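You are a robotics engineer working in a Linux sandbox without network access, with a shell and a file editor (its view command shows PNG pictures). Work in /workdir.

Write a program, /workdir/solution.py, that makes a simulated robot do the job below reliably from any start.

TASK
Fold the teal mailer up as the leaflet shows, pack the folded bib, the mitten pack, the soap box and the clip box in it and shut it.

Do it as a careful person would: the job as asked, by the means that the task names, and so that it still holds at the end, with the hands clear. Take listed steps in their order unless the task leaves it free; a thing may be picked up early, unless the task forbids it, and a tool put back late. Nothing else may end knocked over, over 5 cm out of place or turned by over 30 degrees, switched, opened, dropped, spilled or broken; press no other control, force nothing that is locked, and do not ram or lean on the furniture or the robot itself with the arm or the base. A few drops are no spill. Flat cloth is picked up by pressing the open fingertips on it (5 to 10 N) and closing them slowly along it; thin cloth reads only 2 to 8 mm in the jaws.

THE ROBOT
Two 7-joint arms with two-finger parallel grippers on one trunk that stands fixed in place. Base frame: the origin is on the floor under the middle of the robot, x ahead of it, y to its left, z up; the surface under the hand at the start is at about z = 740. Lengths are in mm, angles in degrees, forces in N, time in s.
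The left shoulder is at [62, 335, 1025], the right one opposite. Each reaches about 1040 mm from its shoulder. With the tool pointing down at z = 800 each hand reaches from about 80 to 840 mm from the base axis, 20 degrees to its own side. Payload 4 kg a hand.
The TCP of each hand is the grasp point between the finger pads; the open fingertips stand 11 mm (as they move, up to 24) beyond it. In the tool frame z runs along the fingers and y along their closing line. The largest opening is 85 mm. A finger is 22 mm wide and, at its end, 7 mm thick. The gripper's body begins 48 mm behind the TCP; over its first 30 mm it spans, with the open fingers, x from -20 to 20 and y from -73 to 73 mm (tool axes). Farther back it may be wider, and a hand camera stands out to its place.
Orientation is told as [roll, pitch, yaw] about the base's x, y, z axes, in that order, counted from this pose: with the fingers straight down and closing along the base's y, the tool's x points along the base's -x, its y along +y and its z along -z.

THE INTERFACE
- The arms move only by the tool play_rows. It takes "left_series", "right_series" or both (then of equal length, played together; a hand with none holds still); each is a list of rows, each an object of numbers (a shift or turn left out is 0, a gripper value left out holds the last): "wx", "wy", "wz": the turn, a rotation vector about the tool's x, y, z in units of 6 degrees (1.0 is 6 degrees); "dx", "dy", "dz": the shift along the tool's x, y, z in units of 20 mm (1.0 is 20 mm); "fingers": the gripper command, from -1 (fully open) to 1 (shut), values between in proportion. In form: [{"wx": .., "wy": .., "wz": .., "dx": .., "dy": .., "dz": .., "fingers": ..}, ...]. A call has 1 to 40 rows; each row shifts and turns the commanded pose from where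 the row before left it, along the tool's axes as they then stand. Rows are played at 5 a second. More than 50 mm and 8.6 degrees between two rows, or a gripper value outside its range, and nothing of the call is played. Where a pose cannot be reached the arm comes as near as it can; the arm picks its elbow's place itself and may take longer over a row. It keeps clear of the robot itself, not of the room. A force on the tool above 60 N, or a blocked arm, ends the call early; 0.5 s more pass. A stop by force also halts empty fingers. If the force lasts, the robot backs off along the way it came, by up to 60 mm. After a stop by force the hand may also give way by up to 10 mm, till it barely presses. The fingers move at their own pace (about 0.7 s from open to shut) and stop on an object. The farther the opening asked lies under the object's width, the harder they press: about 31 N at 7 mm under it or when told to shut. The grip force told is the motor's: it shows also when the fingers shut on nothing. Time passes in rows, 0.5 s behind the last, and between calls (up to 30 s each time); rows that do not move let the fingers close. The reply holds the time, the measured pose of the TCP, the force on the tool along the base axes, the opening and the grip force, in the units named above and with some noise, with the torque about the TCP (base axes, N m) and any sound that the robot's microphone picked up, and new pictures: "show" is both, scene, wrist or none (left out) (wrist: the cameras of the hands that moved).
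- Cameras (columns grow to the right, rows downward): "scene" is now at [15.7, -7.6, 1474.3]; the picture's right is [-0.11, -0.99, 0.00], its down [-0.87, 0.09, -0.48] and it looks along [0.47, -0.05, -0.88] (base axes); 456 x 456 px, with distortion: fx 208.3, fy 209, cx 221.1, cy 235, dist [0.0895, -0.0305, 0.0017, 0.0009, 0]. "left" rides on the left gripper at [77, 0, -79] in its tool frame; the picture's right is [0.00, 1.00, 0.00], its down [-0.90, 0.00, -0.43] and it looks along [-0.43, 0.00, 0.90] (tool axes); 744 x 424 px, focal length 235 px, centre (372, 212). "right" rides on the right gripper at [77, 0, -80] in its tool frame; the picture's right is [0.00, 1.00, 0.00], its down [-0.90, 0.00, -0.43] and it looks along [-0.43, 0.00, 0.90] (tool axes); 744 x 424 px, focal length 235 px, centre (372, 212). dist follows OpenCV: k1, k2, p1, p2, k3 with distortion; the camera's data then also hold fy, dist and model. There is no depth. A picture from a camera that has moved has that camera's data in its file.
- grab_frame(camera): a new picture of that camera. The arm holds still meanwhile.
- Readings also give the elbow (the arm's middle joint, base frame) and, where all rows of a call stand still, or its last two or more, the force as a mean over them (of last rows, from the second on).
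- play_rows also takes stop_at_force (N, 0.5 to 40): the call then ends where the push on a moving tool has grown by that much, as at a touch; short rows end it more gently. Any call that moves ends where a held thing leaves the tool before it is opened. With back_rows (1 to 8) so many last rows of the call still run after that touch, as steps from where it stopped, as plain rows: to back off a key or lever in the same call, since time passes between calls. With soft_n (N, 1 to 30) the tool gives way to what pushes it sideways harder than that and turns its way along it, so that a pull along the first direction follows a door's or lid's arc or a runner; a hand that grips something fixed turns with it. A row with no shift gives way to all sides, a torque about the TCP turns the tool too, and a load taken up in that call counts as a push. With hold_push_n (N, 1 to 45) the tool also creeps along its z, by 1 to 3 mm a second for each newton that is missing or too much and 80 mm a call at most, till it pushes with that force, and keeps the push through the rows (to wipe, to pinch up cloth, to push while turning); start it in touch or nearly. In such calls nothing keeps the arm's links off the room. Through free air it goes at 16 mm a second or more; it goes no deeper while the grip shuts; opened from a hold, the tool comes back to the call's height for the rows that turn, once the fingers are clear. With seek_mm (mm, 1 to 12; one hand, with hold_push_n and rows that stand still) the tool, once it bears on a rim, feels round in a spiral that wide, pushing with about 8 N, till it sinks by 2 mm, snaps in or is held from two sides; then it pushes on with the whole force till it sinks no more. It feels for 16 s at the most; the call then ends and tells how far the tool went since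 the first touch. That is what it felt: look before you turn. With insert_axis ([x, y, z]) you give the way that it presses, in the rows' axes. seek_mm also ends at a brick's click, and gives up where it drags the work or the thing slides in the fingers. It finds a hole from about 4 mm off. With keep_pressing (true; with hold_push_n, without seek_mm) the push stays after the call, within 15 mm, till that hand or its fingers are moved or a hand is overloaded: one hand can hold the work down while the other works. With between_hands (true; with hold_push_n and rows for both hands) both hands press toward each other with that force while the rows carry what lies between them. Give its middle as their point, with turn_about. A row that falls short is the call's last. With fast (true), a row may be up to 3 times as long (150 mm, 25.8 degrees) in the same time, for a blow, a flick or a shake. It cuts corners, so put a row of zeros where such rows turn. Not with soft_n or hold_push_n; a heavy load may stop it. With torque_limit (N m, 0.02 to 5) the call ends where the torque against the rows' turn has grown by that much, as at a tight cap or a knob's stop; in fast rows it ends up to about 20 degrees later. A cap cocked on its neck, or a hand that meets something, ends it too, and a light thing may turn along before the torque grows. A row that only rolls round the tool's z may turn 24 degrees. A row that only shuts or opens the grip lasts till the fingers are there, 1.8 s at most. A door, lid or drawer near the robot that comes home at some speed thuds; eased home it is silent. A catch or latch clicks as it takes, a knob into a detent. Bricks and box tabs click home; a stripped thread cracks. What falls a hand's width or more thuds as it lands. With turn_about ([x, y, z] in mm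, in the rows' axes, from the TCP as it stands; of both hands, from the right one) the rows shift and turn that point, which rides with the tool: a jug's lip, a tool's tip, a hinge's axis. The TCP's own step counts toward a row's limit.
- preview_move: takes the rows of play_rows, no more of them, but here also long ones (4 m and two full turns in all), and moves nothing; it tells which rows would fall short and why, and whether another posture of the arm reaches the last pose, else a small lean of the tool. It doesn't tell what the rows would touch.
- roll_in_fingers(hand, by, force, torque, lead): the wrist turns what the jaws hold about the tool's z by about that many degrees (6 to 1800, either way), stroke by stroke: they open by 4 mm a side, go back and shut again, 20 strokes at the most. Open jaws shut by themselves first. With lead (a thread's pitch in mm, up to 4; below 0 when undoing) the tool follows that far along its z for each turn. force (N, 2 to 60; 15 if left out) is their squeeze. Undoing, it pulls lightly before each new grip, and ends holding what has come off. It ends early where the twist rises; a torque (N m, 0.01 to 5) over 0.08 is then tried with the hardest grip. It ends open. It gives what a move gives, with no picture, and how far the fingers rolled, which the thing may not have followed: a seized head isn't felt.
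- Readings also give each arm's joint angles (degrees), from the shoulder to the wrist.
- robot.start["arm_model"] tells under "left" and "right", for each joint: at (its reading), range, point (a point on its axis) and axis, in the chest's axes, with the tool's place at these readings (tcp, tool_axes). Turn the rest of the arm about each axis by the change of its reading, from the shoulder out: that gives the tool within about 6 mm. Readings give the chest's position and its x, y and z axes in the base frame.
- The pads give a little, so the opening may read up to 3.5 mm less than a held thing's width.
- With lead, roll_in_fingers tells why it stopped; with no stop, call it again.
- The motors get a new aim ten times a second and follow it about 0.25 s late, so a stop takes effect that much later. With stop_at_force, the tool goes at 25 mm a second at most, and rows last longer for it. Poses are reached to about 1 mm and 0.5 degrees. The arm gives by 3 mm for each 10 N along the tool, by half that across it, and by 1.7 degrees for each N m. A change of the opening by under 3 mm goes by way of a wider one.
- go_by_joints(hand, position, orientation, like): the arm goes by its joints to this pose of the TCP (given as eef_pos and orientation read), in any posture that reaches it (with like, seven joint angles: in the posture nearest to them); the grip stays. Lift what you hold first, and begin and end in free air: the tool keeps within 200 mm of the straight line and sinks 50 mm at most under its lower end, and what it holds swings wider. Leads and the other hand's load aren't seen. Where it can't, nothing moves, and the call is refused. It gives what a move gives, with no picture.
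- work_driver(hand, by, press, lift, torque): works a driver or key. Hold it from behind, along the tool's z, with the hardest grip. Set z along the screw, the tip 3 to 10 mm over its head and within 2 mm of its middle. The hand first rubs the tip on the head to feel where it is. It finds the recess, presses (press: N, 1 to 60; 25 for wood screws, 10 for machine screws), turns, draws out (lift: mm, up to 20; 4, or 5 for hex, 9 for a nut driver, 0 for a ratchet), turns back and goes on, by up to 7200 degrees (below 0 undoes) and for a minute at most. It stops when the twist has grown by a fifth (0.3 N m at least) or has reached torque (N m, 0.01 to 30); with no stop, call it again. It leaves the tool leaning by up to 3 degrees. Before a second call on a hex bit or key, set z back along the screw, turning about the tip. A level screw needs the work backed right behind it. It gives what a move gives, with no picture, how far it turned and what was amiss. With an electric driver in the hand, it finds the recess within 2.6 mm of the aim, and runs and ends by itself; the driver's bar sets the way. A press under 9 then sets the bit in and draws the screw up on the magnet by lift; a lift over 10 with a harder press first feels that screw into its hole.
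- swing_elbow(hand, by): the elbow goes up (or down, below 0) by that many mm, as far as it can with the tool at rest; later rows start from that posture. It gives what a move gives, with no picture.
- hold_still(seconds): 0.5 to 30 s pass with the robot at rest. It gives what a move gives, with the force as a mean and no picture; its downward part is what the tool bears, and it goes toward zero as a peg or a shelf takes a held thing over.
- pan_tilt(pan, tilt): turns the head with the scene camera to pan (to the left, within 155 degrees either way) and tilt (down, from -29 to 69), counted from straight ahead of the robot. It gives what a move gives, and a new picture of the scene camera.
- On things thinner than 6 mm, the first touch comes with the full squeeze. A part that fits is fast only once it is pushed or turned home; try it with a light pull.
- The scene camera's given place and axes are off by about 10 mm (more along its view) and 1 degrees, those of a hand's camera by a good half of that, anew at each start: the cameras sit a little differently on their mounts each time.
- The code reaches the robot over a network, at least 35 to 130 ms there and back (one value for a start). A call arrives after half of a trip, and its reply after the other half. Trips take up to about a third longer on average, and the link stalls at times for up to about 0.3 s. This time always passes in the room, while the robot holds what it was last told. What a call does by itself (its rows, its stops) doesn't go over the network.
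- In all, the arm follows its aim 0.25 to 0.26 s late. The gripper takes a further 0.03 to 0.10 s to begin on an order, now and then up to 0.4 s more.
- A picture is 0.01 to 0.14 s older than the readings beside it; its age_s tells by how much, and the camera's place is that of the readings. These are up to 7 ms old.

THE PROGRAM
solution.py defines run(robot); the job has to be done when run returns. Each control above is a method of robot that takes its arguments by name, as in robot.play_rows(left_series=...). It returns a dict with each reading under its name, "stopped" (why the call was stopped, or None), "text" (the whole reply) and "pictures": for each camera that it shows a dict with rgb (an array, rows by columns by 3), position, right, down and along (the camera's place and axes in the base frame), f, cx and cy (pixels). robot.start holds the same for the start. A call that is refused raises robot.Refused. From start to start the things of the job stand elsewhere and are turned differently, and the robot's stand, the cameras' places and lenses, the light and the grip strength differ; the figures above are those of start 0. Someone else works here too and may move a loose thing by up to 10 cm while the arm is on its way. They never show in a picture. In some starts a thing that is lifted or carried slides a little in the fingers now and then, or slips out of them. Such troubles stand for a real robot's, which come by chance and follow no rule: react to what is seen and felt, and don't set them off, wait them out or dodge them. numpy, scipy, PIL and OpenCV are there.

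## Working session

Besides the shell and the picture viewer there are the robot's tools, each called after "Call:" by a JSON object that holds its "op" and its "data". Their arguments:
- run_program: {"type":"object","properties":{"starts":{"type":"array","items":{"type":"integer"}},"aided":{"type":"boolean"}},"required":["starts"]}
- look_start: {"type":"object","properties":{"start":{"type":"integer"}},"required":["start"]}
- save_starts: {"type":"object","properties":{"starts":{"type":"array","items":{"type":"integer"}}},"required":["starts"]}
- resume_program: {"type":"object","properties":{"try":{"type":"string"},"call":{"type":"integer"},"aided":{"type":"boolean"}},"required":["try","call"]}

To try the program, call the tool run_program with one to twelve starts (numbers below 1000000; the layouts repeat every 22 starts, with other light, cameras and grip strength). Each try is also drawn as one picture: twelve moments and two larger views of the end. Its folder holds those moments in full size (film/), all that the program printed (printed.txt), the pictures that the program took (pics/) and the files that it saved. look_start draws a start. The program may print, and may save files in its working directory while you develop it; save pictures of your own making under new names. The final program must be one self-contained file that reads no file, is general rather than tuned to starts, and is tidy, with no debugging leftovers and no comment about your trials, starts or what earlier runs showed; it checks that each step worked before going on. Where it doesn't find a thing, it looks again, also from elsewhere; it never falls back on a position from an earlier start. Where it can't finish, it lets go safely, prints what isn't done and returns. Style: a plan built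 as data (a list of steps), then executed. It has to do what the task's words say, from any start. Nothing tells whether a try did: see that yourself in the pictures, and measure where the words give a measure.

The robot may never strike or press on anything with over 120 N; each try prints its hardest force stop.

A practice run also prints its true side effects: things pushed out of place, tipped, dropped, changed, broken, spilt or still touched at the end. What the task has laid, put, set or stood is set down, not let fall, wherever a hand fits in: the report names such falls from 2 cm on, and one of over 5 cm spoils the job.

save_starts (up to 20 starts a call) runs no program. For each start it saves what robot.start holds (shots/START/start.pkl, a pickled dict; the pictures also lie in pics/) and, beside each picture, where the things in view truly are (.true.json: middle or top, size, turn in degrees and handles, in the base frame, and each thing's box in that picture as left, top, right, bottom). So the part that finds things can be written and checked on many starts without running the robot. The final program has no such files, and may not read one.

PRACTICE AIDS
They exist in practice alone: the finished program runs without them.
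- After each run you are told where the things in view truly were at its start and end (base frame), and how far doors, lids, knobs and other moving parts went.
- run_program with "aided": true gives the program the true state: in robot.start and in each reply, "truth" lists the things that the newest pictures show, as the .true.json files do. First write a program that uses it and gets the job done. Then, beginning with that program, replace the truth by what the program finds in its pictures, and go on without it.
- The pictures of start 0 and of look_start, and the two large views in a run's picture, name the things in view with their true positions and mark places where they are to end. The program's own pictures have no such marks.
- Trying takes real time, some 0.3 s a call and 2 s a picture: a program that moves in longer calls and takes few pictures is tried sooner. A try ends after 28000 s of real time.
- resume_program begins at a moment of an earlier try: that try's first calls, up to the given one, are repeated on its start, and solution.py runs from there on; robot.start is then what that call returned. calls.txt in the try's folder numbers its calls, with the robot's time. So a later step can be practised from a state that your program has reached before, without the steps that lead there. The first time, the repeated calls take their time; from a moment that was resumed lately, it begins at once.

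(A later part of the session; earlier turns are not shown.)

```bash
cd /workdir; ls dev; sed -n 505,562p src/e_steps.py; sed 's/except Trouble as e: print(i,.TROUBLE.,e); break/except Trouble as e:\n        print(i,"TROUBLE",e); print({n:np.r_[seen_from(job.place,[*p[:2],0])[:2],p[2]].round().tolist() for n,p in job.goods.items()}); print([job.free_spot(h,"folded bib") for h in HANDS]); print(job.grasp("folded bib",HANDS,*ANY_GRASP)); break/' dev/dryslip.py > /tmp/ds.py; timeout 400 python /tmp/ds.py 10 410 30
```

```text
bare3.pkl
dbg.py
dry.py
dryslip.py
e63.py
e63b.py
exp.sh
exp2.py
geo.py
go.sh
goods_bench.py
goods_eval.py
goods_rep.py
ikt.py
kin.py
l.sh
landing.py
lens_bench.py
lib.py
lid0.py
mk.sh
model.py
nearwall.py
off.py
ortho.py
paths.py
pics.py
reach3.py
replay.py
sb2.py
sb2r.py
seq.py
soap_bench.py
sub.py
t1.py
t2.py
t3.py
vis0.py
x.npy
                tool.go(To([100, 0, lift - 9], pace=2), WAIT, WAIT, To([100, 0, lift - 3], pace=3))
                break
            tool.go(To(width=28), WAIT, WAIT)
        tool.go(To(width=30), WAIT, WAIT, To([100, 0, 85]), To(width=0), WAIT, WAIT)
        for force in (25, 32, 40):
            tool.go(To([100, 0, 74]))
            seated = tool.touch([100, 0, 60 - force], force) and abs(tool.tip[2] - 65.5) < 2
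            if seated:
                break
        tool.rise(130)
        return seated

    # ------------------------------------------------------------ the goods

    def blocked(self, to, name):
        """Whether a hand at this waypoint would touch another good, the mailer's tray or its lid."""
        blocks = [(place, (0, 0, 0), np.divide(GOODS[good][:3], (2, 2, 1)))
                  for good, place in self.goods.items() if good != name]
        if self.locked:
            blocks += [(self.place, (0, 0, 0), (110, 66, 66)), (self.place, (0, 60, 155), (150, 18, 85))]
        cloud = to.tip + hand_cloud(to.width) @ to.turn.T
        return any((abs(seen_from(place, cloud) - middle) < np.add(sizes, 3)).all(1).any()
                   for place, middle, sizes in blocks)

    def grasp_at(self, name, hand, jaws, tilt, bearing):
        good, place = GOODS[name], self.goods[name]
        bearing = place[2] + jaws + 180 * round((bearing - place[2] - jaws) / 180)
        span, height = good.length if jaws else good.width, max(SLOTS[name].grip_z, 3.5 + 11 * abs(sin(tilt)))
        return Grasp(hand, jaws, tilt, span,
                     To(np.r_[place[:2], height], lean(bearing, tilt, bearing), min(85, span + 18)))

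    def grasp(self, name, hands, all_jaws, leans):
        """The first of these grasps that is free and in reach, or None. No hand reaches across standing walls."""
        u, v, _ = seen_from(self.bench, [*self.goods[name][:2], 0])
        near = HANDS[int(u > 0)]
        able = [near] if self.angles and v < 220 else [near, other(near)]
        for hand, tilt, jaws, about in product([hand for hand in able if hand in hands], leans, all_jaws, (0, 180)):
            bearing = (150 if hand == 'right' else 30) + about
            grasp = self.grasp_at(name, hand, jaws, tilt, bearing)
            tip, turn, width, _ = grasp.to
            if not self.blocked(grasp.to, name) and self.body.reaches(
                    hand, [*self.lane_to(hand, tip - 80 * turn[:, 2], turn), tip], turn, width):
                return grasp
        return None

    def lane_to(self, hand, point, turn):
        """A way to a point from beside the mailer, round its lid; wider for a hand that leans toward the mailer."""
        side, (u, v, z) = 1 if hand == 'right' else -1, seen_from(self.bench, point)
        lane = LANE + 200 * max(0, side * turn[:, 2] @ rotation((0, 0, 1), self.bench[2])[:, 0])
        return list(laid(self.bench, [(side * lane, -30, z), (side * max(lane, side * u), v, z), (u, v, z)]))

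    def look_for(self, name):
        """Finds a good again that is not where it was."""
        for hand in HANDS:
            self.retire(hand)
        views = []
        for spots in (SURVEY, SURVEY_AGAIN):
            views += self.survey_views(spots)
  slip folded bib pack -286 -32 edge 68
18 TROUBLE the folded bib is out of reach, or there is no room to set it aside
{'folded bib': [-286.0, -32.0, -71.0], 'mitten pack': [-324.0, -20.0, -117.0], 'soap box': [459.0, 145.0, 152.0], 'clip box': [334.0, 145.0, -148.0]}
[array([-332.,  604.,    0.]), array([376., 540.,   0.])]
None
```

```bash
cd /workdir; cat src/*.py > solution.py; cp solution.py keep/v10.py; python -m py_compile solution.py && python -m pyflakes solution.py 2>&1 | head; grep -n "open(\|dbg\|truth\|pickle\|imwrite\|print(" solution.py; diff keep/v8.py solution.py; awk 'length>120' solution.py | wc -l
```

```text
python3.13: No module named pyflakes
1778:            print(f'Could not {what}: {trouble}.')
1779:            print('Not done:', '; '.join(entry[0] for entry in PLAN[index:]))
1782:        print('The mailer is folded, packed and shut.')
1786:        print(f'Could not take the hands clear: {trouble}.')
389a390,395
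>     def eased(self, to):
>         """This waypoint, with the hand leant a little toward its shoulder if the arm is short for it."""
>         u, v, _ = self.body.stretch(self.hand, self.put(to)) @ self.axes
>         tilt = ramp(self.stretch(to) - LONGEST_REACH, [0, 60], [0, 12])
>         return to._replace(turn=rotation((v, -u, 0), tilt) @ to.turn)
> 
1294c1300
<             tool.go(*entry[1:], *(bend.path(angle, angles) for angle in sweep(first, over, 5)))
---
>             tool.go(*map(tool.eased, entry[1:] + [bend.path(angle, angles) for angle in sweep(first, over, 5)]))
1389,1390c1395,1396
<             tool.go(moved(start, 130, 0, 20), start, end._replace(pace=8), moved(end, 0, 50, 0),
<                     moved(end, 160, 50, 20))
---
>             tool.go(*map(tool.eased, (moved(start, 130, 0, 20), start, end._replace(pace=8), moved(end, 0, 50, 0),
>                                       moved(end, 160, 50, 20))))
1486c1492
<         """Brings a hand back beside the mailer, if it is out behind it."""
---
>         """Brings a hand back beside the mailer, if it is down behind it."""
1488c1494
<         if self.tool(hand, self.bench).tip[1] > 40:
---
>         if self.tool(hand, self.bench).tip[1] > 40 and tip[2] < 200:
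1505c1511,1512
<             tool.fly(To(lane[0], turn, 85), 150 if abs(self.tool(grasp.hand).tip[0]) > 200 else self.headroom)
---
>             u, v, _ = self.tool(grasp.hand).tip
>             tool.fly(To(lane[0], turn, 85), 150 if u > 200 and v < 40 else self.headroom)
1657,1658c1664,1665
<         tool.go(moved(start, 0, 0, 60)._replace(pace=30))
<         if not tool.go(start, stop_at_force=5):
---
>         tool.go(tool.eased(moved(start, 0, 0, 60)._replace(pace=30)))
>         if not tool.go(tool.eased(start), stop_at_force=5):
0
```

Call:
{"op": "run_program", "data": {"starts": [300,301,302,303,304,305,306,307,308,309,310,311]}}

```text
start 300: the program ran to its end; ended at 1574 s after 494 calls; force stops 0; side effects: none; picture: runs/090_start300/film.png
truly, at the start (base frame, mm): teal mailer middle [504.0, 24.0, 741.0], turned -97.0 degrees; folded bib middle [533.0, 453.0, 748.0], turned 2.0 degrees; teal mailer inside top [508.0, 24.0, 743.0], turned -97.0 degrees; mitten pack middle [695.0, 351.0, 748.0], turned -142.0 degrees; soap box middle [602.0, -296.0, 749.0], turned -175.0 degrees; clip box middle [664.0, -234.0, 748.0], turned -180.0 degrees; teal mailer right inner wall middle [478.0, -178.0, 741.0], turned to 0.0 degrees (shut 90.0, open 0.0); teal mailer right wall top middle [482.0, -144.0, 741.0], turned to 0.0 degrees (shut 90.0, open 0.0); teal mailer right outer wall middle [487.0, -110.0, 741.0], turned to -0.0 degrees (shut 90.0, open 0.0); teal mailer right back ear middle [578.0, -113.0, 741.0], turned to 0.0 degrees (shut 90.0, open 0.0); teal mailer right front ear middle [398.0, -90.0, 741.0], turned to -0.0 degrees (shut 90.0, open 0.0); teal mailer left inner wall middle [530.0, 227.0, 741.0], turned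 to 0.0 degrees (shut 90.0, open 0.0); teal mailer left wall top middle [525.0, 192.0, 741.0], turned to 0.0 degrees (shut 90.0, open 0.0); teal mailer right lid wing middle [671.0, -114.0, 741.0], turned to 0.0 degrees (shut 90.0, open 0.0); teal mailer left front ear middle [430.0, 161.0, 741.0], turned to -0.0 degrees (shut 90.0, open 0.0); teal mailer left outer wall middle [521.0, 158.0, 741.0], turned to -0.0 degrees (shut 90.0, open 0.0)
truly, at the end (base frame, mm): teal mailer middle [519.0, -5.0, 741.0], turned -91.0 degrees; folded bib middle [525.0, 54.0, 751.0], turned 178.0 degrees; teal mailer inside top [523.0, -5.0, 743.0], turned -91.0 degrees; mitten pack middle [523.0, -67.0, 751.0], turned 179.0 degrees; soap box middle [547.0, -6.0, 752.0], turned 89.0 degrees; clip box middle [501.0, -6.0, 751.0], turned -91.0 degrees; teal mailer left wall top middle [520.0, 95.0, 805.0], turned to 90.1 degrees (shut 90.0, open 0.0); teal mailer right wall top middle [518.0, -106.0, 805.0], turned to 90.2 degrees (shut 90.0, open 0.0); teal mailer left outer wall middle [520.0, 98.0, 773.0], turned to 89.6 degrees (shut 90.0, open 0.0); teal mailer right outer wall middle [518.0, -109.0, 773.0], turned to 89.6 degrees (shut 90.0, open 0.0); teal mailer left lid wing middle [520.0, 84.0, 779.0], turned to 95.5 degrees (shut 90.0, open 0.0); teal mailer left inner wall middle [520.0, 91.0, 773.0], turned to 89.2 degrees (shut 90.0, open 0.0); teal mailer right lid wing middle [518.0, -98.0, 779.0], turned to 89.0 degrees (shut 90.0, open 0.0); teal mailer right front ear middle [483.0, -105.0, 773.0], turned to 89.5 degrees (shut 90.0, open 0.0); teal mailer right inner wall middle [518.0, -102.0, 773.0], turned to 89.1 degrees (shut 90.0, open 0.0); blue plug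 middle [582.0, -555.0, 746.0], turned -90.0 degrees
truly, parts that move: teal mailer right inner wall turns from 90 (shut) to 0 (open) degrees: 0 at the start, 0 to 108.8 on the way, 89.1 at the end; teal mailer right wall top turns from 90 (shut) to 0 (open) degrees: 0 at the start, 0 to 99.1 on the way, 90.2 at the end; teal mailer right outer wall turns from 90 (shut) to 0 (open) degrees: -0 at the start, -0 to 90.2 on the way, 89.6 at the end; teal mailer right back ear turns from 90 (shut) to 0 (open) degrees: 0 at the start, -44.2 to 151.5 on the way, 89.5 at the end; teal mailer right front ear turns from 90 (shut) to 0 (open) degrees: -0 at the start, -0 to 154.4 on the way, 89.5 at the end; teal mailer left inner wall turns from 90 (shut) to 0 (open) degrees: 0 at the start, 0 to 107.7 on the way, 89.2 at the end; teal mailer left wall top turns from 90 (shut) to 0 (open) degrees: 0 at the start, -0.5 to 99.5 on the way, 90.1 at the end; teal mailer right lid wing turns from 90 (shut) to 0 (open) degrees: 0 at the start, 0 to 146.3 on the way, 89 at the end
The mailer is folded, packed and shut.

start 301: the program ran to its end; ended at 1595 s after 510 calls; force stops 0; side effects: none; picture: runs/090_start301/film.png
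truly, at the start (base frame, mm): teal mailer middle [599.0, -8.0, 741.0], turned -79.0 degrees; folded bib middle [540.0, 315.0, 748.0], turned -66.0 degrees; teal mailer inside top [603.0, -7.0, 743.0], turned -79.0 degrees; mitten pack middle [716.0, 288.0, 748.0], turned 34.0 degrees; soap box middle [568.0, -337.0, 749.0], turned -130.0 degrees; clip box middle [762.0, -401.0, 748.0], turned -69.0 degrees; teal mailer left inner wall middle [561.0, 193.0, 741.0], turned to 0.0 degrees (shut 90.0, open 0.0); teal mailer left wall top middle [568.0, 159.0, 741.0], turned to 0.0 degrees (shut 90.0, open 0.0); teal mailer left outer wall middle [574.0, 125.0, 741.0], turned to -0.0 degrees (shut 90.0, open 0.0); teal mailer left front ear middle [486.0, 100.0, 741.0], turned to -0.0 degrees (shut 90.0, open 0.0); teal mailer right front ear middle [533.0, -149.0, 741.0], turned to -0.0 degrees (shut 90.0, open 0.0); teal mailer right wall top middle [630.0, -175.0, 741.0], turned to 0.0 degrees (shut 90.0, open 0.0); teal mailer right outer wall middle [624.0, -140.0, 741.0], turned to -0.0 degrees (shut 90.0, open 0.0); teal mailer right inner wall middle [636.0, -208.0, 741.0], turned to 0.0 degrees (shut 90.0, open 0.0); teal mailer left back ear middle [665.0, 134.0, 741.0], turned to 0.0 degrees (shut 90.0, open 0.0); teal mailer front wall middle [509.0, -25.0, 741.0], turned to 0.0 degrees (shut 90.0, open 0.0)
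truly, at the end (base frame, mm): teal mailer middle [541.0, -27.0, 741.0], turned -92.0 degrees; folded bib middle [552.0, 33.0, 751.0], turned 177.0 degrees; teal mailer inside top [545.0, -27.0, 743.0], turned -92.0 degrees; mitten pack middle [548.0, -89.0, 751.0], turned -2.0 degrees; soap box middle [571.0, -28.0, 752.0], turned -91.0 degrees; clip box middle [524.0, -28.0, 751.0], turned -92.0 degrees; teal mailer left wall top middle [544.0, 73.0, 805.0], turned to 89.7 degrees (shut 90.0, open 0.0); teal mailer right wall top middle [538.0, -127.0, 805.0], turned to 90.1 degrees (shut 90.0, open 0.0); teal mailer left outer wall middle [544.0, 76.0, 773.0], turned to 89.6 degrees (shut 90.0, open 0.0); teal mailer right outer wall middle [538.0, -131.0, 773.0], turned to 89.6 degrees (shut 90.0, open 0.0); teal mailer left lid wing middle [544.0, 65.0, 779.0], turned to 90.0 degrees (shut 90.0, open 0.0); teal mailer left inner wall middle [544.0, 69.0, 774.0], turned to 89.6 degrees (shut 90.0, open 0.0); teal mailer right lid wing middle [538.0, -119.0, 779.0], turned to 90.8 degrees (shut 90.0, open 0.0); teal mailer right front ear middle [502.0, -126.0, 774.0], turned to 89.5 degrees (shut 90.0, open 0.0); teal mailer right inner wall middle [538.0, -123.0, 773.0], turned to 89.3 degrees (shut 90.0, open 0.0); teal mailer lid middle [541.0, -27.0, 802.0], turned to 91.0 degrees (shut 90.0, open 0.0)
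truly, parts that move: teal mailer left inner wall turns from 90 (shut) to 0 (open) degrees: 0 at the start, 0 to 110.2 on the way, 89.6 at the end; teal mailer left wall top turns from 90 (shut) to 0 (open) degrees: 0 at the start, -0.5 to 99.3 on the way, 89.7 at the end; teal mailer left outer wall turns from 90 (shut) to 0 (open) degrees: -0 at the start, -0.4 to 90.4 on the way, 89.6 at the end; teal mailer left front ear turns from 90 (shut) to 0 (open) degrees: -0 at the start, -0 to 154.6 on the way, 89.8 at the end; teal mailer right front ear turns from 90 (shut) to 0 (open) degrees: -0 at the start, -0 to 155 on the way, 89.5 at the end; teal mailer right wall top turns from 90 (shut) to 0 (open) degrees: 0 at the start, 0 to 99.1 on the way, 90.1 at the end; teal mailer right outer wall turns from 90 (shut) to 0 (open) degrees: -0 at the start, -0 to 90.3 on the way, 89.6 at the end; teal mailer right inner wall turns from 90 (shut) to 0 (open) degrees: 0 at the start, 0 to 109.7 on the way, 89.3 at the end
The mailer is folded, packed and shut.

start 302: the program ran to its end; ended at 1447 s after 494 calls; force stops 0; side effects: none; picture: runs/090_start302/film.png
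truly, at the start (base frame, mm): teal mailer middle [532.0, -49.0, 741.0], turned -89.0 degrees; folded bib middle [453.0, 278.0, 748.0], turned 110.0 degrees; teal mailer inside top [536.0, -49.0, 743.0], turned -89.0 degrees; mitten pack middle [686.0, 250.0, 748.0], turned 176.0 degrees; soap box middle [661.0, -301.0, 749.0], turned -147.0 degrees; clip box middle [617.0, -448.0, 748.0], turned -106.0 degrees; teal mailer left inner wall middle [530.0, 155.0, 741.0], turned to 0.0 degrees (shut 90.0, open 0.0); teal mailer right wall top middle [534.0, -219.0, 741.0], turned to 0.0 degrees (shut 90.0, open 0.0); teal mailer right outer wall middle [534.0, -184.0, 741.0], turned to -0.0 degrees (shut 90.0, open 0.0); teal mailer left wall top middle [530.0, 121.0, 741.0], turned to 0.0 degrees (shut 90.0, open 0.0); teal mailer right inner wall middle [534.0, -253.0, 741.0], turned to 0.0 degrees (shut 90.0, open 0.0); teal mailer right front ear middle [443.0, -177.0, 741.0], turned to -0.0 degrees (shut 90.0, open 0.0); teal mailer left outer wall middle [531.0, 86.0, 741.0], turned to -0.0 degrees (shut 90.0, open 0.0); teal mailer left front ear middle [440.0, 77.0, 741.0], turned to -0.0 degrees (shut 90.0, open 0.0); teal mailer right back ear middle [624.0, -175.0, 741.0], turned to 0.0 degrees (shut 90.0, open 0.0); teal mailer left back ear middle [621.0, 79.0, 741.0], turned to 0.0 degrees (shut 90.0, open 0.0)
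truly, at the end (base frame, mm): teal mailer middle [517.0, -4.0, 741.0], turned -92.0 degrees; folded bib middle [525.0, 56.0, 751.0], turned -2.0 degrees; teal mailer inside top [521.0, -4.0, 743.0], turned -92.0 degrees; mitten pack middle [519.0, -63.0, 751.0], turned 178.0 degrees; soap box middle [545.0, -5.0, 752.0], turned -92.0 degrees; clip box middle [500.0, -2.0, 751.0], turned 88.0 degrees; teal mailer left wall top middle [520.0, 96.0, 805.0], turned to 89.3 degrees (shut 90.0, open 0.0); teal mailer right wall top middle [513.0, -104.0, 805.0], turned to 90.0 degrees (shut 90.0, open 0.0); teal mailer left outer wall middle [520.0, 100.0, 773.0], turned to 89.6 degrees (shut 90.0, open 0.0); teal mailer right outer wall middle [513.0, -107.0, 773.0], turned to 89.6 degrees (shut 90.0, open 0.0); teal mailer right front ear middle [478.0, -103.0, 773.0], turned to 89.5 degrees (shut 90.0, open 0.0); teal mailer left inner wall middle [520.0, 93.0, 774.0], turned to 90.1 degrees (shut 90.0, open 0.0); teal mailer left lid wing middle [520.0, 86.0, 779.0], turned to 95.6 degrees (shut 90.0, open 0.0); teal mailer right lid wing middle [514.0, -93.0, 779.0], turned to 95.4 degrees (shut 90.0, open 0.0); teal mailer right inner wall middle [513.0, -100.0, 773.0], turned to 89.3 degrees (shut 90.0, open 0.0); teal mailer lid middle [517.0, -4.0, 802.0], turned to 91.0 degrees (shut 90.0, open 0.0)
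truly, parts that move: teal mailer left inner wall turns from 90 (shut) to 0 (open) degrees: 0 at the start, 0 to 109.2 on the way, 90.1 at the end; teal mailer right wall top turns from 90 (shut) to 0 (open) degrees: 0 at the start, -0.1 to 99.3 on the way, 90 at the end; teal mailer right outer wall turns from 90 (shut) to 0 (open) degrees: -0 at the start, -0 to 90.4 on the way, 89.6 at the end; teal mailer left wall top turns from 90 (shut) to 0 (open) degrees: 0 at the start, -0.5 to 99.2 on the way, 89.3 at the end; teal mailer right inner wall turns from 90 (shut) to 0 (open) degrees: 0 at the start, 0 to 109.3 on the way, 89.3 at the end; teal mailer right front ear turns from 90 (shut) to 0 (open) degrees: -0 at the start, -0 to 151.6 on the way, 89.5 at the end; teal mailer left outer wall turns from 90 (shut) to 0 (open) degrees: -0 at the start, -0.6 to 90.4 on the way, 89.6 at the end; teal mailer left front ear turns from 90 (shut) to 0 (open) degrees: -0 at the start, -0 to 150.7 on the way, 89.5 at the end
The mailer is folded, packed and shut.

start 303: the program ran to its end; ended at 1582 s after 535 calls; force stops 0; side effects: none; picture: runs/090_start303/film.png
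truly, at the start (base frame, mm): teal mailer middle [583.0, -118.0, 741.0], turned -103.0 degrees; folded bib middle [803.0, 52.0, 748.0], turned -162.0 degrees; teal mailer inside top [587.0, -119.0, 743.0], turned -103.0 degrees; mitten pack middle [517.0, 226.0, 748.0], turned 28.0 degrees; soap box middle [670.0, -379.0, 749.0], turned 116.0 degrees; clip box middle [599.0, -516.0, 748.0], turned 79.0 degrees; teal mailer left front ear middle [524.0, 26.0, 741.0], turned to -0.0 degrees (shut 90.0, open 0.0); teal mailer left inner wall middle [630.0, 80.0, 741.0], turned to 0.0 degrees (shut 90.0, open 0.0); teal mailer left wall top middle [622.0, 47.0, 741.0], turned to 0.0 degrees (shut 90.0, open 0.0); teal mailer left outer wall middle [614.0, 13.0, 741.0], turned to -0.0 degrees (shut 90.0, open 0.0); teal mailer right front ear middle [465.0, -221.0, 741.0], turned to -0.0 degrees (shut 90.0, open 0.0); teal mailer right inner wall middle [535.0, -317.0, 741.0], turned to 0.0 degrees (shut 90.0, open 0.0); teal mailer right wall top middle [543.0, -284.0, 741.0], turned to 0.0 degrees (shut 90.0, open 0.0); teal mailer right outer wall middle [551.0, -250.0, 741.0], turned to -0.0 degrees (shut 90.0, open 0.0); teal mailer left back ear middle [700.0, -16.0, 741.0], turned to 0.0 degrees (shut 90.0, open 0.0); teal mailer front wall middle [494.0, -97.0, 741.0], turned to 0.0 degrees (shut 90.0, open 0.0)
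truly, at the end (base frame, mm): teal mailer middle [514.0, -9.0, 741.0], turned -93.0 degrees; folded bib middle [524.0, 48.0, 751.0], turned 177.0 degrees; teal mailer inside top [518.0, -9.0, 743.0], turned -93.0 degrees; mitten pack middle [514.0, -72.0, 751.0], turned 177.0 degrees; soap box middle [542.0, -11.0, 752.0], turned 86.0 degrees; clip box middle [496.0, -9.0, 751.0], turned -97.0 degrees; teal mailer left wall top middle [519.0, 91.0, 805.0], turned to 90.3 degrees (shut 90.0, open 0.0); teal mailer right wall top middle [509.0, -109.0, 804.0], turned to 90.9 degrees (shut 90.0, open 0.0); teal mailer left outer wall middle [520.0, 95.0, 773.0], turned to 89.6 degrees (shut 90.0, open 0.0); teal mailer right outer wall middle [509.0, -112.0, 773.0], turned to 89.6 degrees (shut 90.0, open 0.0); teal mailer left lid wing middle [519.0, 83.0, 779.0], turned to 90.7 degrees (shut 90.0, open 0.0); teal mailer left inner wall middle [519.0, 87.0, 773.0], turned to 89.1 degrees (shut 90.0, open 0.0); teal mailer right front ear middle [473.0, -107.0, 773.0], turned to 89.5 degrees (shut 90.0, open 0.0); teal mailer right lid wing middle [510.0, -99.0, 779.0], turned to 95.4 degrees (shut 90.0, open 0.0); teal mailer right inner wall middle [509.0, -105.0, 773.0], turned to 88.4 degrees (shut 90.0, open 0.0); teal mailer lid middle [514.0, -9.0, 802.0], turned to 90.9 degrees (shut 90.0, open 0.0)
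truly, parts that move: teal mailer left front ear turns from 90 (shut) to 0 (open) degrees: -0 at the start, -0 to 150.2 on the way, 89.5 at the end; teal mailer left inner wall turns from 90 (shut) to 0 (open) degrees: 0 at the start, 0 to 103.7 on the way, 89.1 at the end; teal mailer left wall top turns from 90 (shut) to 0 (open) degrees: 0 at the start, -0.5 to 99.5 on the way, 90.3 at the end; teal mailer left outer wall turns from 90 (shut) to 0 (open) degrees: -0 at the start, -0 to 90.4 on the way, 89.6 at the end; teal mailer right front ear turns from 90 (shut) to 0 (open) degrees: -0 at the start, -0 to 149.9 on the way, 89.5 at the end; teal mailer right inner wall turns from 90 (shut) to 0 (open) degrees: 0 at the start, 0 to 110.1 on the way, 88.4 at the end; teal mailer right wall top turns from 90 (shut) to 0 (open) degrees: 0 at the start, 0 to 99.4 on the way, 90.9 at the end; teal mailer right outer wall turns from 90 (shut) to 0 (open) degrees: -0 at the start, -0 to 90.3 on the way, 89.6 at the end
The mailer is folded, packed and shut.

start 304: the program ran to its end; ended at 1508 s after 526 calls; force stops 0; side effects: none; picture: runs/090_start304/film.png
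truly, at the start (base frame, mm): teal mailer middle [477.0, -50.0, 741.0], turned -118.0 degrees; folded bib middle [430.0, 190.0, 748.0], turned 92.0 degrees; teal mailer inside top [480.0, -52.0, 743.0], turned -118.0 degrees; mitten pack middle [694.0, 98.0, 748.0], turned 110.0 degrees; soap box middle [574.0, -369.0, 749.0], turned 158.0 degrees; clip box middle [443.0, -357.0, 748.0], turned -127.0 degrees; teal mailer left inner wall middle [572.0, 130.0, 741.0], turned to 0.0 degrees (shut 90.0, open 0.0); teal mailer left wall top middle [556.0, 100.0, 741.0], turned to 0.0 degrees (shut 90.0, open 0.0); teal mailer left outer wall middle [539.0, 69.0, 741.0], turned to -0.0 degrees (shut 90.0, open 0.0); teal mailer left front ear middle [455.0, 104.0, 741.0], turned to -0.0 degrees (shut 90.0, open 0.0); teal mailer left back ear middle [616.0, 20.0, 741.0], turned to 0.0 degrees (shut 90.0, open 0.0); teal mailer front wall middle [395.0, -8.0, 741.0], turned to 0.0 degrees (shut 90.0, open 0.0); teal mailer right inner wall middle [382.0, -231.0, 741.0], turned to 0.0 degrees (shut 90.0, open 0.0); teal mailer right wall top middle [398.0, -201.0, 741.0], turned to 0.0 degrees (shut 90.0, open 0.0); teal mailer right back ear middle [498.0, -205.0, 741.0], turned to 0.0 degrees (shut 90.0, open 0.0); teal mailer right outer wall middle [414.0, -170.0, 741.0], turned to -0.0 degrees (shut 90.0, open 0.0)
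truly, at the end (base frame, mm): teal mailer middle [517.0, -6.0, 741.0], turned -91.0 degrees; folded bib middle [526.0, 54.0, 751.0], turned -1.0 degrees; teal mailer inside top [521.0, -6.0, 743.0], turned -91.0 degrees; mitten pack middle [523.0, -64.0, 751.0], turned 0.0 degrees; soap box middle [544.0, -6.0, 752.0], turned -91.0 degrees; clip box middle [496.0, -7.0, 751.0], turned -91.0 degrees; teal mailer left wall top middle [518.0, 94.0, 804.0], turned to 90.5 degrees (shut 90.0, open 0.0); teal mailer right wall top middle [516.0, -106.0, 805.0], turned to 90.2 degrees (shut 90.0, open 0.0); teal mailer left outer wall middle [518.0, 98.0, 773.0], turned to 89.6 degrees (shut 90.0, open 0.0); teal mailer right outer wall middle [515.0, -109.0, 773.0], turned to 89.6 degrees (shut 90.0, open 0.0); teal mailer left lid wing middle [518.0, 84.0, 779.0], turned to 94.4 degrees (shut 90.0, open 0.0); teal mailer left inner wall middle [518.0, 90.0, 773.0], turned to 88.8 degrees (shut 90.0, open 0.0); teal mailer right lid wing middle [516.0, -97.0, 779.0], turned to 93.3 degrees (shut 90.0, open 0.0); teal mailer right front ear middle [480.0, -106.0, 773.0], turned to 89.5 degrees (shut 90.0, open 0.0); teal mailer right inner wall middle [516.0, -102.0, 773.0], turned to 89.2 degrees (shut 90.0, open 0.0); teal mailer right back ear middle [548.0, -106.0, 771.0], turned to 89.5 degrees (shut 90.0, open 0.0)
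truly, parts that move: teal mailer left inner wall turns from 90 (shut) to 0 (open) degrees: 0 at the start, 0 to 109.3 on the way, 88.8 at the end; teal mailer left wall top turns from 90 (shut) to 0 (open) degrees: 0 at the start, -0.5 to 99.2 on the way, 90.5 at the end; teal mailer left outer wall turns from 90 (shut) to 0 (open) degrees: -0 at the start, -0.2 to 90.4 on the way, 89.6 at the end; teal mailer left front ear turns from 90 (shut) to 0 (open) degrees: -0 at the start, -0 to 150.5 on the way, 89.5 at the end; teal mailer left back ear turns from 90 (shut) to 0 (open) degrees: 0 at the start, -30.4 to 148.3 on the way, 89.5 at the end; teal mailer front wall turns from 90 (shut) to 0 (open) degrees: 0 at the start, 0 to 89.8 on the way, 87.1 at the end; teal mailer right inner wall turns from 90 (shut) to 0 (open) degrees: 0 at the start, 0 to 108.9 on the way, 89.2 at the end; teal mailer right wall top turns from 90 (shut) to 0 (open) degrees: 0 at the start, 0 to 99.3 on the way, 90.2 at the end
The mailer is folded, packed and shut.

start 305: the program ran to its end; ended at 1410 s after 474 calls; force stops 0; side effects: none; picture: runs/090_start305/film.png
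truly, at the start (base frame, mm): teal mailer middle [575.0, 17.0, 741.0], turned -117.0 degrees; folded bib middle [603.0, 438.0, 748.0], turned 95.0 degrees; teal mailer inside top [578.0, 15.0, 743.0], turned -117.0 degrees; mitten pack middle [714.0, 301.0, 748.0], turned 83.0 degrees; soap box middle [506.0, -314.0, 749.0], turned -2.0 degrees; clip box middle [581.0, -236.0, 748.0], turned -106.0 degrees; teal mailer right inner wall middle [482.0, -166.0, 741.0], turned to 0.0 degrees (shut 90.0, open 0.0); teal mailer right wall top middle [498.0, -135.0, 741.0], turned to 0.0 degrees (shut 90.0, open 0.0); teal mailer right outer wall middle [514.0, -104.0, 741.0], turned to -0.0 degrees (shut 90.0, open 0.0); teal mailer right back ear middle [598.0, -138.0, 741.0], turned to 0.0 degrees (shut 90.0, open 0.0); teal mailer left front ear middle [551.0, 171.0, 741.0], turned to -0.0 degrees (shut 90.0, open 0.0); teal mailer left inner wall middle [667.0, 199.0, 741.0], turned to 0.0 degrees (shut 90.0, open 0.0); teal mailer right front ear middle [436.0, -56.0, 741.0], turned to -0.0 degrees (shut 90.0, open 0.0); teal mailer left wall top middle [652.0, 168.0, 741.0], turned to 0.0 degrees (shut 90.0, open 0.0); teal mailer right lid wing middle [686.0, -169.0, 741.0], turned to 0.0 degrees (shut 90.0, open 0.0); teal mailer left outer wall middle [636.0, 137.0, 741.0], turned to -0.0 degrees (shut 90.0, open 0.0)
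truly, at the end (base frame, mm): teal mailer middle [519.0, 37.0, 741.0], turned -91.0 degrees; folded bib middle [527.0, 93.0, 751.0], turned -3.0 degrees; teal mailer inside top [523.0, 37.0, 743.0], turned -91.0 degrees; mitten pack middle [521.0, -24.0, 751.0], turned -1.0 degrees; soap box middle [548.0, 36.0, 752.0], turned 89.0 degrees; clip box middle [500.0, 37.0, 751.0], turned 88.0 degrees; teal mailer left wall top middle [520.0, 138.0, 804.0], turned to 92.0 degrees (shut 90.0, open 0.0); teal mailer right wall top middle [518.0, -63.0, 804.0], turned to 91.0 degrees (shut 90.0, open 0.0); teal mailer left outer wall middle [520.0, 141.0, 773.0], turned to 89.6 degrees (shut 90.0, open 0.0); teal mailer right outer wall middle [518.0, -66.0, 773.0], turned to 89.6 degrees (shut 90.0, open 0.0); teal mailer left lid wing middle [520.0, 128.0, 779.0], turned to 94.2 degrees (shut 90.0, open 0.0); teal mailer left inner wall middle [520.0, 134.0, 773.0], turned to 87.4 degrees (shut 90.0, open 0.0); teal mailer right front ear middle [482.0, -62.0, 773.0], turned to 89.5 degrees (shut 90.0, open 0.0); teal mailer right lid wing middle [518.0, -53.0, 779.0], turned to 94.7 degrees (shut 90.0, open 0.0); teal mailer right inner wall middle [518.0, -59.0, 773.0], turned to 88.4 degrees (shut 90.0, open 0.0); teal mailer right back ear middle [551.0, -63.0, 771.0], turned to 89.5 degrees (shut 90.0, open 0.0)
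truly, parts that move: teal mailer right inner wall turns from 90 (shut) to 0 (open) degrees: 0 at the start, 0 to 110 on the way, 88.4 at the end; teal mailer right wall top turns from 90 (shut) to 0 (open) degrees: 0 at the start, 0 to 99.5 on the way, 91 at the end; teal mailer right outer wall turns from 90 (shut) to 0 (open) degrees: -0 at the start, -0.2 to 90.4 on the way, 89.6 at the end; teal mailer right back ear turns from 90 (shut) to 0 (open) degrees: 0 at the start, -39.3 to 153.1 on the way, 89.5 at the end; teal mailer left front ear turns from 90 (shut) to 0 (open) degrees: -0 at the start, -0 to 152.8 on the way, 89.7 at the end; teal mailer left inner wall turns from 90 (shut) to 0 (open) degrees: 0 at the start, 0 to 109.5 on the way, 87.4 at the end; teal mailer right front ear turns from 90 (shut) to 0 (open) degrees: -0 at the start, -0 to 151.2 on the way, 89.5 at the end; teal mailer left wall top turns from 90 (shut) to 0 (open) degrees: 0 at the start, -0.5 to 99.1 on the way, 92 at the end
The mailer is folded, packed and shut.

start 306: the program ran to its end; ended at 1586 s after 517 calls; force stops 0; side effects: none; picture: runs/090_start306/film.png
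truly, at the start (base frame, mm): teal mailer middle [562.0, -1.0, 741.0], turned -89.0 degrees; folded bib middle [711.0, 230.0, 748.0], turned -142.0 degrees; teal mailer inside top [566.0, -1.0, 743.0], turned -89.0 degrees; mitten pack middle [543.0, 352.0, 748.0], turned -77.0 degrees; soap box middle [512.0, -411.0, 749.0], turned 149.0 degrees; clip box middle [699.0, -221.0, 748.0], turned 49.0 degrees; teal mailer left inner wall middle [556.0, 203.0, 741.0], turned to 0.0 degrees (shut 90.0, open 0.0); teal mailer left wall top middle [557.0, 169.0, 741.0], turned to 0.0 degrees (shut 90.0, open 0.0); teal mailer left front ear middle [468.0, 124.0, 741.0], turned to -0.0 degrees (shut 90.0, open 0.0); teal mailer left outer wall middle [558.0, 134.0, 741.0], turned to -0.0 degrees (shut 90.0, open 0.0); teal mailer left back ear middle [649.0, 129.0, 741.0], turned to 0.0 degrees (shut 90.0, open 0.0); teal mailer right inner wall middle [567.0, -205.0, 741.0], turned to 0.0 degrees (shut 90.0, open 0.0); teal mailer right wall top middle [566.0, -171.0, 741.0], turned to 0.0 degrees (shut 90.0, open 0.0); teal mailer right front ear middle [474.0, -130.0, 741.0], turned to -0.0 degrees (shut 90.0, open 0.0); teal mailer right outer wall middle [565.0, -136.0, 741.0], turned to -0.0 degrees (shut 90.0, open 0.0); teal mailer front wall middle [470.0, -3.0, 741.0], turned to 0.0 degrees (shut 90.0, open 0.0)
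truly, at the end (base frame, mm): teal mailer middle [509.0, 1.0, 741.0], turned -92.0 degrees; folded bib middle [514.0, 62.0, 751.0], turned 179.0 degrees; teal mailer inside top [513.0, 1.0, 743.0], turned -92.0 degrees; mitten pack middle [506.0, -59.0, 751.0], turned 179.0 degrees; soap box middle [537.0, 0.0, 752.0], turned -92.0 degrees; clip box middle [494.0, 0.0, 751.0], turned 88.0 degrees; teal mailer left wall top middle [512.0, 101.0, 804.0], turned to 91.1 degrees (shut 90.0, open 0.0); teal mailer right wall top middle [506.0, -99.0, 804.0], turned to 91.7 degrees (shut 90.0, open 0.0); teal mailer left outer wall middle [512.0, 105.0, 773.0], turned to 89.6 degrees (shut 90.0, open 0.0); teal mailer right outer wall middle [506.0, -102.0, 773.0], turned to 89.6 degrees (shut 90.0, open 0.0); teal mailer right lid wing middle [507.0, -91.0, 779.0], turned to 89.0 degrees (shut 90.0, open 0.0); teal mailer left lid wing middle [512.0, 91.0, 779.0], turned to 94.7 degrees (shut 90.0, open 0.0); teal mailer left inner wall middle [512.0, 97.0, 773.0], turned to 88.3 degrees (shut 90.0, open 0.0); teal mailer right inner wall middle [506.0, -95.0, 773.0], turned to 87.7 degrees (shut 90.0, open 0.0); teal mailer right front ear middle [472.0, -98.0, 772.0], turned to 89.5 degrees (shut 90.0, open 0.0); teal mailer lid middle [509.0, 1.0, 802.0], turned to 91.0 degrees (shut 90.0, open 0.0)
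truly, parts that move: teal mailer left inner wall turns from 90 (shut) to 0 (open) degrees: 0 at the start, 0 to 109.1 on the way, 88.3 at the end; teal mailer left wall top turns from 90 (shut) to 0 (open) degrees: 0 at the start, -0.5 to 99.2 on the way, 91.1 at the end; teal mailer left front ear turns from 90 (shut) to 0 (open) degrees: -0 at the start, -0 to 156.6 on the way, 89.8 at the end; teal mailer left outer wall turns from 90 (shut) to 0 (open) degrees: -0 at the start, -2 to 90.4 on the way, 89.6 at the end; teal mailer left back ear turns from 90 (shut) to 0 (open) degrees: 0 at the start, -43.1 to 142.5 on the way, 89.5 at the end; teal mailer right inner wall turns from 90 (shut) to 0 (open) degrees: 0 at the start, 0 to 110.1 on the way, 87.7 at the end; teal mailer right wall top turns from 90 (shut) to 0 (open) degrees: 0 at the start, -0.1 to 98.9 on the way, 91.7 at the end; teal mailer right front ear turns from 90 (shut) to 0 (open) degrees: -0 at the start, -0 to 156.5 on the way, 89.5 at the end
The mailer is folded, packed and shut.

start 307: the program ran to its end; ended at 1502 s after 534 calls; force stops 0; side effects: none; picture: runs/090_start307/film.png
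truly, at the start (base frame, mm): teal mailer middle [506.0, -135.0, 741.0], turned -82.0 degrees; folded bib middle [402.0, 174.0, 748.0], turned -82.0 degrees; teal mailer inside top [510.0, -134.0, 743.0], turned -82.0 degrees; mitten pack middle [562.0, 287.0, 748.0], turned 49.0 degrees; soap box middle [472.0, -468.0, 749.0], turned -4.0 degrees; clip box middle [672.0, -353.0, 748.0], turned -4.0 degrees; teal mailer left inner wall middle [478.0, 67.0, 741.0], turned to 0.0 degrees (shut 90.0, open 0.0); teal mailer left wall top middle [482.0, 34.0, 741.0], turned to 0.0 degrees (shut 90.0, open 0.0); teal mailer left back ear middle [578.0, 4.0, 741.0], turned to 0.0 degrees (shut 90.0, open 0.0); teal mailer left outer wall middle [487.0, -1.0, 741.0], turned to -0.0 degrees (shut 90.0, open 0.0); teal mailer right inner wall middle [535.0, -337.0, 741.0], turned to 0.0 degrees (shut 90.0, open 0.0); teal mailer right wall top middle [530.0, -303.0, 741.0], turned to 0.0 degrees (shut 90.0, open 0.0); teal mailer right outer wall middle [525.0, -268.0, 741.0], turned to -0.0 degrees (shut 90.0, open 0.0); teal mailer left lid wing middle [672.0, 5.0, 741.0], turned to 0.0 degrees (shut 90.0, open 0.0); teal mailer right front ear middle [434.0, -273.0, 741.0], turned to -0.0 degrees (shut 90.0, open 0.0); teal mailer left front ear middle [399.0, -22.0, 741.0], turned to -0.0 degrees (shut 90.0, open 0.0)
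truly, at the end (base frame, mm): teal mailer middle [521.0, -8.0, 741.0], turned -91.0 degrees; folded bib middle [525.0, 50.0, 751.0], turned 179.0 degrees; teal mailer inside top [525.0, -8.0, 743.0], turned -91.0 degrees; mitten pack middle [527.0, -68.0, 751.0], turned 5.0 degrees; soap box middle [549.0, -10.0, 752.0], turned 90.0 degrees; clip box middle [502.0, -7.0, 751.0], turned 89.0 degrees; teal mailer left wall top middle [522.0, 92.0, 805.0], turned to 88.1 degrees (shut 90.0, open 0.0); teal mailer right wall top middle [519.0, -108.0, 804.0], turned to 91.8 degrees (shut 90.0, open 0.0); teal mailer left outer wall middle [522.0, 95.0, 773.0], turned to 89.6 degrees (shut 90.0, open 0.0); teal mailer right outer wall middle [519.0, -112.0, 773.0], turned to 89.6 degrees (shut 90.0, open 0.0); teal mailer left lid wing middle [522.0, 81.0, 779.0], turned to 97.0 degrees (shut 90.0, open 0.0); teal mailer right front ear middle [483.0, -108.0, 774.0], turned to 89.5 degrees (shut 90.0, open 0.0); teal mailer right lid wing middle [519.0, -98.0, 779.0], turned to 94.3 degrees (shut 90.0, open 0.0); teal mailer right inner wall middle [519.0, -105.0, 773.0], turned to 87.6 degrees (shut 90.0, open 0.0); teal mailer right back ear middle [552.0, -109.0, 771.0], turned to 89.5 degrees (shut 90.0, open 0.0); teal mailer lid middle [521.0, -8.0, 802.0], turned to 91.0 degrees (shut 90.0, open 0.0)
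truly, parts that move: teal mailer left inner wall turns from 90 (shut) to 0 (open) degrees: 0 at the start, 0 to 109.7 on the way, 91.2 at the end; teal mailer left wall top turns from 90 (shut) to 0 (open) degrees: 0 at the start, -0.4 to 99.3 on the way, 88.1 at the end; teal mailer left back ear turns from 90 (shut) to 0 (open) degrees: 0 at the start, -27.9 to 143.8 on the way, 89.5 at the end; teal mailer left outer wall turns from 90 (shut) to 0 (open) degrees: -0 at the start, -0 to 90.4 on the way, 89.6 at the end; teal mailer right inner wall turns from 90 (shut) to 0 (open) degrees: 0 at the start, 0 to 98.8 on the way, 87.6 at the end; teal mailer right wall top turns from 90 (shut) to 0 (open) degrees: 0 at the start, 0 to 99.1 on the way, 91.8 at the end; teal mailer right outer wall turns from 90 (shut) to 0 (open) degrees: -0 at the start, -0 to 90.3 on the way, 89.6 at the end; teal mailer left lid wing turns from 90 (shut) to 0 (open) degrees: 0 at the start, 0 to 162.4 on the way, 97 at the end
The mailer is folded, packed and shut.

start 308: the program ran to its end; ended at 1523 s after 521 calls; force stops 0; side effects: none; picture: runs/090_start308/film.png
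truly, at the start (base frame, mm): teal mailer middle [590.0, -63.0, 741.0], turned -107.0 degrees; folded bib middle [553.0, 210.0, 748.0], turned -49.0 degrees; teal mailer inside top [594.0, -64.0, 743.0], turned -107.0 degrees; mitten pack middle [537.0, 321.0, 748.0], turned 35.0 degrees; soap box middle [542.0, -471.0, 749.0], turned 72.0 degrees; clip box middle [746.0, -412.0, 748.0], turned 40.0 degrees; teal mailer right inner wall middle [530.0, -258.0, 741.0], turned to 0.0 degrees (shut 90.0, open 0.0); teal mailer left front ear middle [541.0, 85.0, 741.0], turned to -0.0 degrees (shut 90.0, open 0.0); teal mailer right wall top middle [540.0, -225.0, 741.0], turned to 0.0 degrees (shut 90.0, open 0.0); teal mailer right outer wall middle [551.0, -192.0, 741.0], turned to -0.0 degrees (shut 90.0, open 0.0); teal mailer front wall middle [503.0, -36.0, 741.0], turned to 0.0 degrees (shut 90.0, open 0.0); teal mailer right front ear middle [466.0, -157.0, 741.0], turned to -0.0 degrees (shut 90.0, open 0.0); teal mailer left outer wall middle [630.0, 66.0, 741.0], turned to -0.0 degrees (shut 90.0, open 0.0); teal mailer left wall top middle [640.0, 100.0, 741.0], turned to 0.0 degrees (shut 90.0, open 0.0); teal mailer right back ear middle [640.0, -211.0, 741.0], turned to 0.0 degrees (shut 90.0, open 0.0); teal mailer left inner wall middle [650.0, 132.0, 741.0], turned to 0.0 degrees (shut 90.0, open 0.0)
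truly, at the end (base frame, mm): teal mailer middle [514.0, -28.0, 741.0], turned -89.0 degrees; folded bib middle [519.0, 32.0, 751.0], turned 178.0 degrees; teal mailer inside top [518.0, -28.0, 743.0], turned -89.0 degrees; mitten pack middle [520.0, -87.0, 751.0], turned 1.0 degrees; soap box middle [542.0, -28.0, 752.0], turned -89.0 degrees; clip box middle [495.0, -29.0, 751.0], turned 91.0 degrees; teal mailer right wall top middle [516.0, -128.0, 805.0], turned to 90.4 degrees (shut 90.0, open 0.0); teal mailer left wall top middle [513.0, 72.0, 805.0], turned to 88.9 degrees (shut 90.0, open 0.0); teal mailer right outer wall middle [516.0, -132.0, 773.0], turned to 89.6 degrees (shut 90.0, open 0.0); teal mailer left outer wall middle [512.0, 75.0, 773.0], turned to 89.6 degrees (shut 90.0, open 0.0); teal mailer right front ear middle [479.0, -129.0, 774.0], turned to 89.5 degrees (shut 90.0, open 0.0); teal mailer left lid wing middle [513.0, 63.0, 779.0], turned to 92.1 degrees (shut 90.0, open 0.0); teal mailer right lid wing middle [516.0, -118.0, 779.0], turned to 94.2 degrees (shut 90.0, open 0.0); teal mailer right inner wall middle [516.0, -125.0, 773.0], turned to 88.9 degrees (shut 90.0, open 0.0); teal mailer lid middle [514.0, -28.0, 802.0], turned to 91.0 degrees (shut 90.0, open 0.0); teal mailer back wall middle [574.0, -27.0, 773.0], turned to 91.2 degrees (shut 90.0, open 0.0)
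truly, parts that move: teal mailer right inner wall turns from 90 (shut) to 0 (open) degrees: 0 at the start, 0 to 109.5 on the way, 88.9 at the end; teal mailer left front ear turns from 90 (shut) to 0 (open) degrees: -0 at the start, -0 to 152.9 on the way, 89.7 at the end; teal mailer right wall top turns from 90 (shut) to 0 (open) degrees: 0 at the start, 0 to 99.2 on the way, 90.4 at the end; teal mailer right outer wall turns from 90 (shut) to 0 (open) degrees: -0 at the start, -0 to 90.4 on the way, 89.6 at the end; teal mailer front wall turns from 90 (shut) to 0 (open) degrees: 0 at the start, 0 to 89.3 on the way, 85 at the end; teal mailer right front ear turns from 90 (shut) to 0 (open) degrees: -0 at the start, -0 to 153 on the way, 89.5 at the end; teal mailer left outer wall turns from 90 (shut) to 0 (open) degrees: -0 at the start, -0 to 90.4 on the way, 89.6 at the end; teal mailer left wall top turns from 90 (shut) to 0 (open) degrees: 0 at the start, -0.4 to 99.1 on the way, 88.9 at the end
The mailer is folded, packed and shut.

start 309: the program ran to its end; ended at 1469 s after 484 calls; force stops 0; side effects: none; picture: runs/090_start309/film.png
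truly, at the start (base frame, mm): teal mailer middle [592.0, -10.0, 741.0], turned -126.0 degrees; folded bib middle [777.0, 321.0, 748.0], turned -109.0 degrees; teal mailer inside top [596.0, -13.0, 743.0], turned -126.0 degrees; mitten pack middle [556.0, 374.0, 748.0], turned -51.0 degrees; soap box middle [564.0, -260.0, 749.0], turned -29.0 degrees; clip box middle [558.0, -345.0, 748.0], turned -23.0 degrees; teal mailer left front ear middle [592.0, 146.0, 741.0], turned to -0.0 degrees (shut 90.0, open 0.0); teal mailer right inner wall middle [474.0, -176.0, 741.0], turned to 0.0 degrees (shut 90.0, open 0.0); teal mailer right wall top middle [494.0, -148.0, 741.0], turned to 0.0 degrees (shut 90.0, open 0.0); teal mailer front wall middle [518.0, 43.0, 741.0], turned to 0.0 degrees (shut 90.0, open 0.0); teal mailer right outer wall middle [514.0, -120.0, 741.0], turned to -0.0 degrees (shut 90.0, open 0.0); teal mailer right back ear middle [592.0, -166.0, 741.0], turned to 0.0 degrees (shut 90.0, open 0.0); teal mailer left outer wall middle [671.0, 100.0, 741.0], turned to -0.0 degrees (shut 90.0, open 0.0); teal mailer left wall top middle [691.0, 128.0, 741.0], turned to 0.0 degrees (shut 90.0, open 0.0); teal mailer left inner wall middle [711.0, 156.0, 741.0], turned to 0.0 degrees (shut 90.0, open 0.0); teal mailer right front ear middle [445.0, -61.0, 741.0], turned to -0.0 degrees (shut 90.0, open 0.0)
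truly, at the end (base frame, mm): teal mailer middle [521.0, 36.0, 741.0], turned -89.0 degrees; folded bib middle [527.0, 96.0, 751.0], turned -179.0 degrees; teal mailer inside top [525.0, 36.0, 743.0], turned -89.0 degrees; mitten pack middle [527.0, -23.0, 751.0], turned -178.0 degrees; soap box middle [549.0, 37.0, 752.0], turned 92.0 degrees; clip box middle [504.0, 36.0, 751.0], turned 91.0 degrees; teal mailer left wall top middle [518.0, 136.0, 804.0], turned to 91.0 degrees (shut 90.0, open 0.0); teal mailer right wall top middle [523.0, -64.0, 805.0], turned to 89.8 degrees (shut 90.0, open 0.0); teal mailer left outer wall middle [518.0, 140.0, 773.0], turned to 89.6 degrees (shut 90.0, open 0.0); teal mailer right outer wall middle [523.0, -67.0, 773.0], turned to 89.6 degrees (shut 90.0, open 0.0); teal mailer left lid wing middle [519.0, 126.0, 779.0], turned to 95.6 degrees (shut 90.0, open 0.0); teal mailer left inner wall middle [519.0, 133.0, 773.0], turned to 88.3 degrees (shut 90.0, open 0.0); teal mailer right lid wing middle [523.0, -54.0, 779.0], turned to 95.0 degrees (shut 90.0, open 0.0); teal mailer right inner wall middle [523.0, -60.0, 774.0], turned to 89.5 degrees (shut 90.0, open 0.0); teal mailer right front ear middle [489.0, -65.0, 772.0], turned to 89.5 degrees (shut 90.0, open 0.0); teal mailer lid middle [521.0, 36.0, 802.0], turned to 90.9 degrees (shut 90.0, open 0.0)
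truly, parts that move: teal mailer left front ear turns from 90 (shut) to 0 (open) degrees: -0 at the start, -0 to 149.6 on the way, 89.5 at the end; teal mailer right inner wall turns from 90 (shut) to 0 (open) degrees: 0 at the start, 0 to 110.4 on the way, 89.5 at the end; teal mailer right wall top turns from 90 (shut) to 0 (open) degrees: 0 at the start, 0 to 99.4 on the way, 89.8 at the end; teal mailer front wall turns from 90 (shut) to 0 (open) degrees: 0 at the start, 0 to 89.6 on the way, 89.1 at the end; teal mailer right outer wall turns from 90 (shut) to 0 (open) degrees: -0 at the start, -0.1 to 90.3 on the way, 89.6 at the end; teal mailer right back ear turns from 90 (shut) to 0 (open) degrees: 0 at the start, -39.9 to 149 on the way, 89.5 at the end; teal mailer left outer wall turns from 90 (shut) to 0 (open) degrees: -0 at the start, -0.3 to 90.4 on the way, 89.6 at the end; teal mailer left wall top turns from 90 (shut) to 0 (open) degrees: 0 at the start, -0.5 to 99.4 on the way, 91 at the end
The mailer is folded, packed and shut.

start 310: the program ran to its end; ended at 1581 s after 514 calls; force stops 0; side effects: none; picture: runs/090_start310/film.png
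truly, at the start (base frame, mm): teal mailer middle [525.0, 111.0, 741.0], turned -96.0 degrees; folded bib middle [780.0, 312.0, 748.0], turned 17.0 degrees; teal mailer inside top [529.0, 111.0, 743.0], turned -96.0 degrees; mitten pack middle [753.0, 444.0, 748.0], turned 39.0 degrees; soap box middle [781.0, -232.0, 749.0], turned 75.0 degrees; clip box middle [684.0, -184.0, 748.0], turned -49.0 degrees; teal mailer left inner wall middle [545.0, 314.0, 741.0], turned to 0.0 degrees (shut 90.0, open 0.0); teal mailer left wall top middle [542.0, 280.0, 741.0], turned to 0.0 degrees (shut 90.0, open 0.0); teal mailer left outer wall middle [538.0, 246.0, 741.0], turned to -0.0 degrees (shut 90.0, open 0.0); teal mailer left front ear middle [447.0, 246.0, 741.0], turned to -0.0 degrees (shut 90.0, open 0.0); teal mailer left back ear middle [628.0, 229.0, 741.0], turned to 0.0 degrees (shut 90.0, open 0.0); blue plug middle [582.0, -505.0, 746.0], turned -90.0 degrees; teal mailer front wall middle [434.0, 120.0, 741.0], turned to 0.0 degrees (shut 90.0, open 0.0); teal mailer left lid wing middle [719.0, 208.0, 741.0], turned to 0.0 degrees (shut 90.0, open 0.0); teal mailer back wall middle [617.0, 102.0, 741.0], turned to -0.0 degrees (shut 90.0, open 0.0); teal mailer lid middle [707.0, 93.0, 741.0], turned to -0.0 degrees (shut 90.0, open 0.0)
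truly, at the end (base frame, mm): teal mailer middle [515.0, 56.0, 741.0], turned -90.0 degrees; folded bib middle [526.0, 112.0, 751.0], turned -1.0 degrees; teal mailer inside top [519.0, 56.0, 743.0], turned -90.0 degrees; mitten pack middle [520.0, -5.0, 751.0], turned -1.0 degrees; soap box middle [543.0, 56.0, 752.0], turned 89.0 degrees; clip box middle [497.0, 57.0, 751.0], turned 89.0 degrees; teal mailer left wall top middle [515.0, 156.0, 805.0], turned to 90.2 degrees (shut 90.0, open 0.0); teal mailer right wall top middle [514.0, -44.0, 804.0], turned to 90.8 degrees (shut 90.0, open 0.0); teal mailer left outer wall middle [515.0, 160.0, 773.0], turned to 89.6 degrees (shut 90.0, open 0.0); teal mailer right outer wall middle [514.0, -47.0, 773.0], turned to 89.6 degrees (shut 90.0, open 0.0); teal mailer left lid wing middle [516.0, 148.0, 779.0], turned to 90.7 degrees (shut 90.0, open 0.0); teal mailer left inner wall middle [515.0, 153.0, 773.0], turned to 89.1 degrees (shut 90.0, open 0.0); teal mailer right front ear middle [478.0, -44.0, 774.0], turned to 89.5 degrees (shut 90.0, open 0.0); teal mailer right lid wing middle [514.0, -34.0, 779.0], turned to 95.6 degrees (shut 90.0, open 0.0); teal mailer right inner wall middle [514.0, -40.0, 773.0], turned to 88.5 degrees (shut 90.0, open 0.0); teal mailer lid middle [515.0, 56.0, 802.0], turned to 91.0 degrees (shut 90.0, open 0.0)
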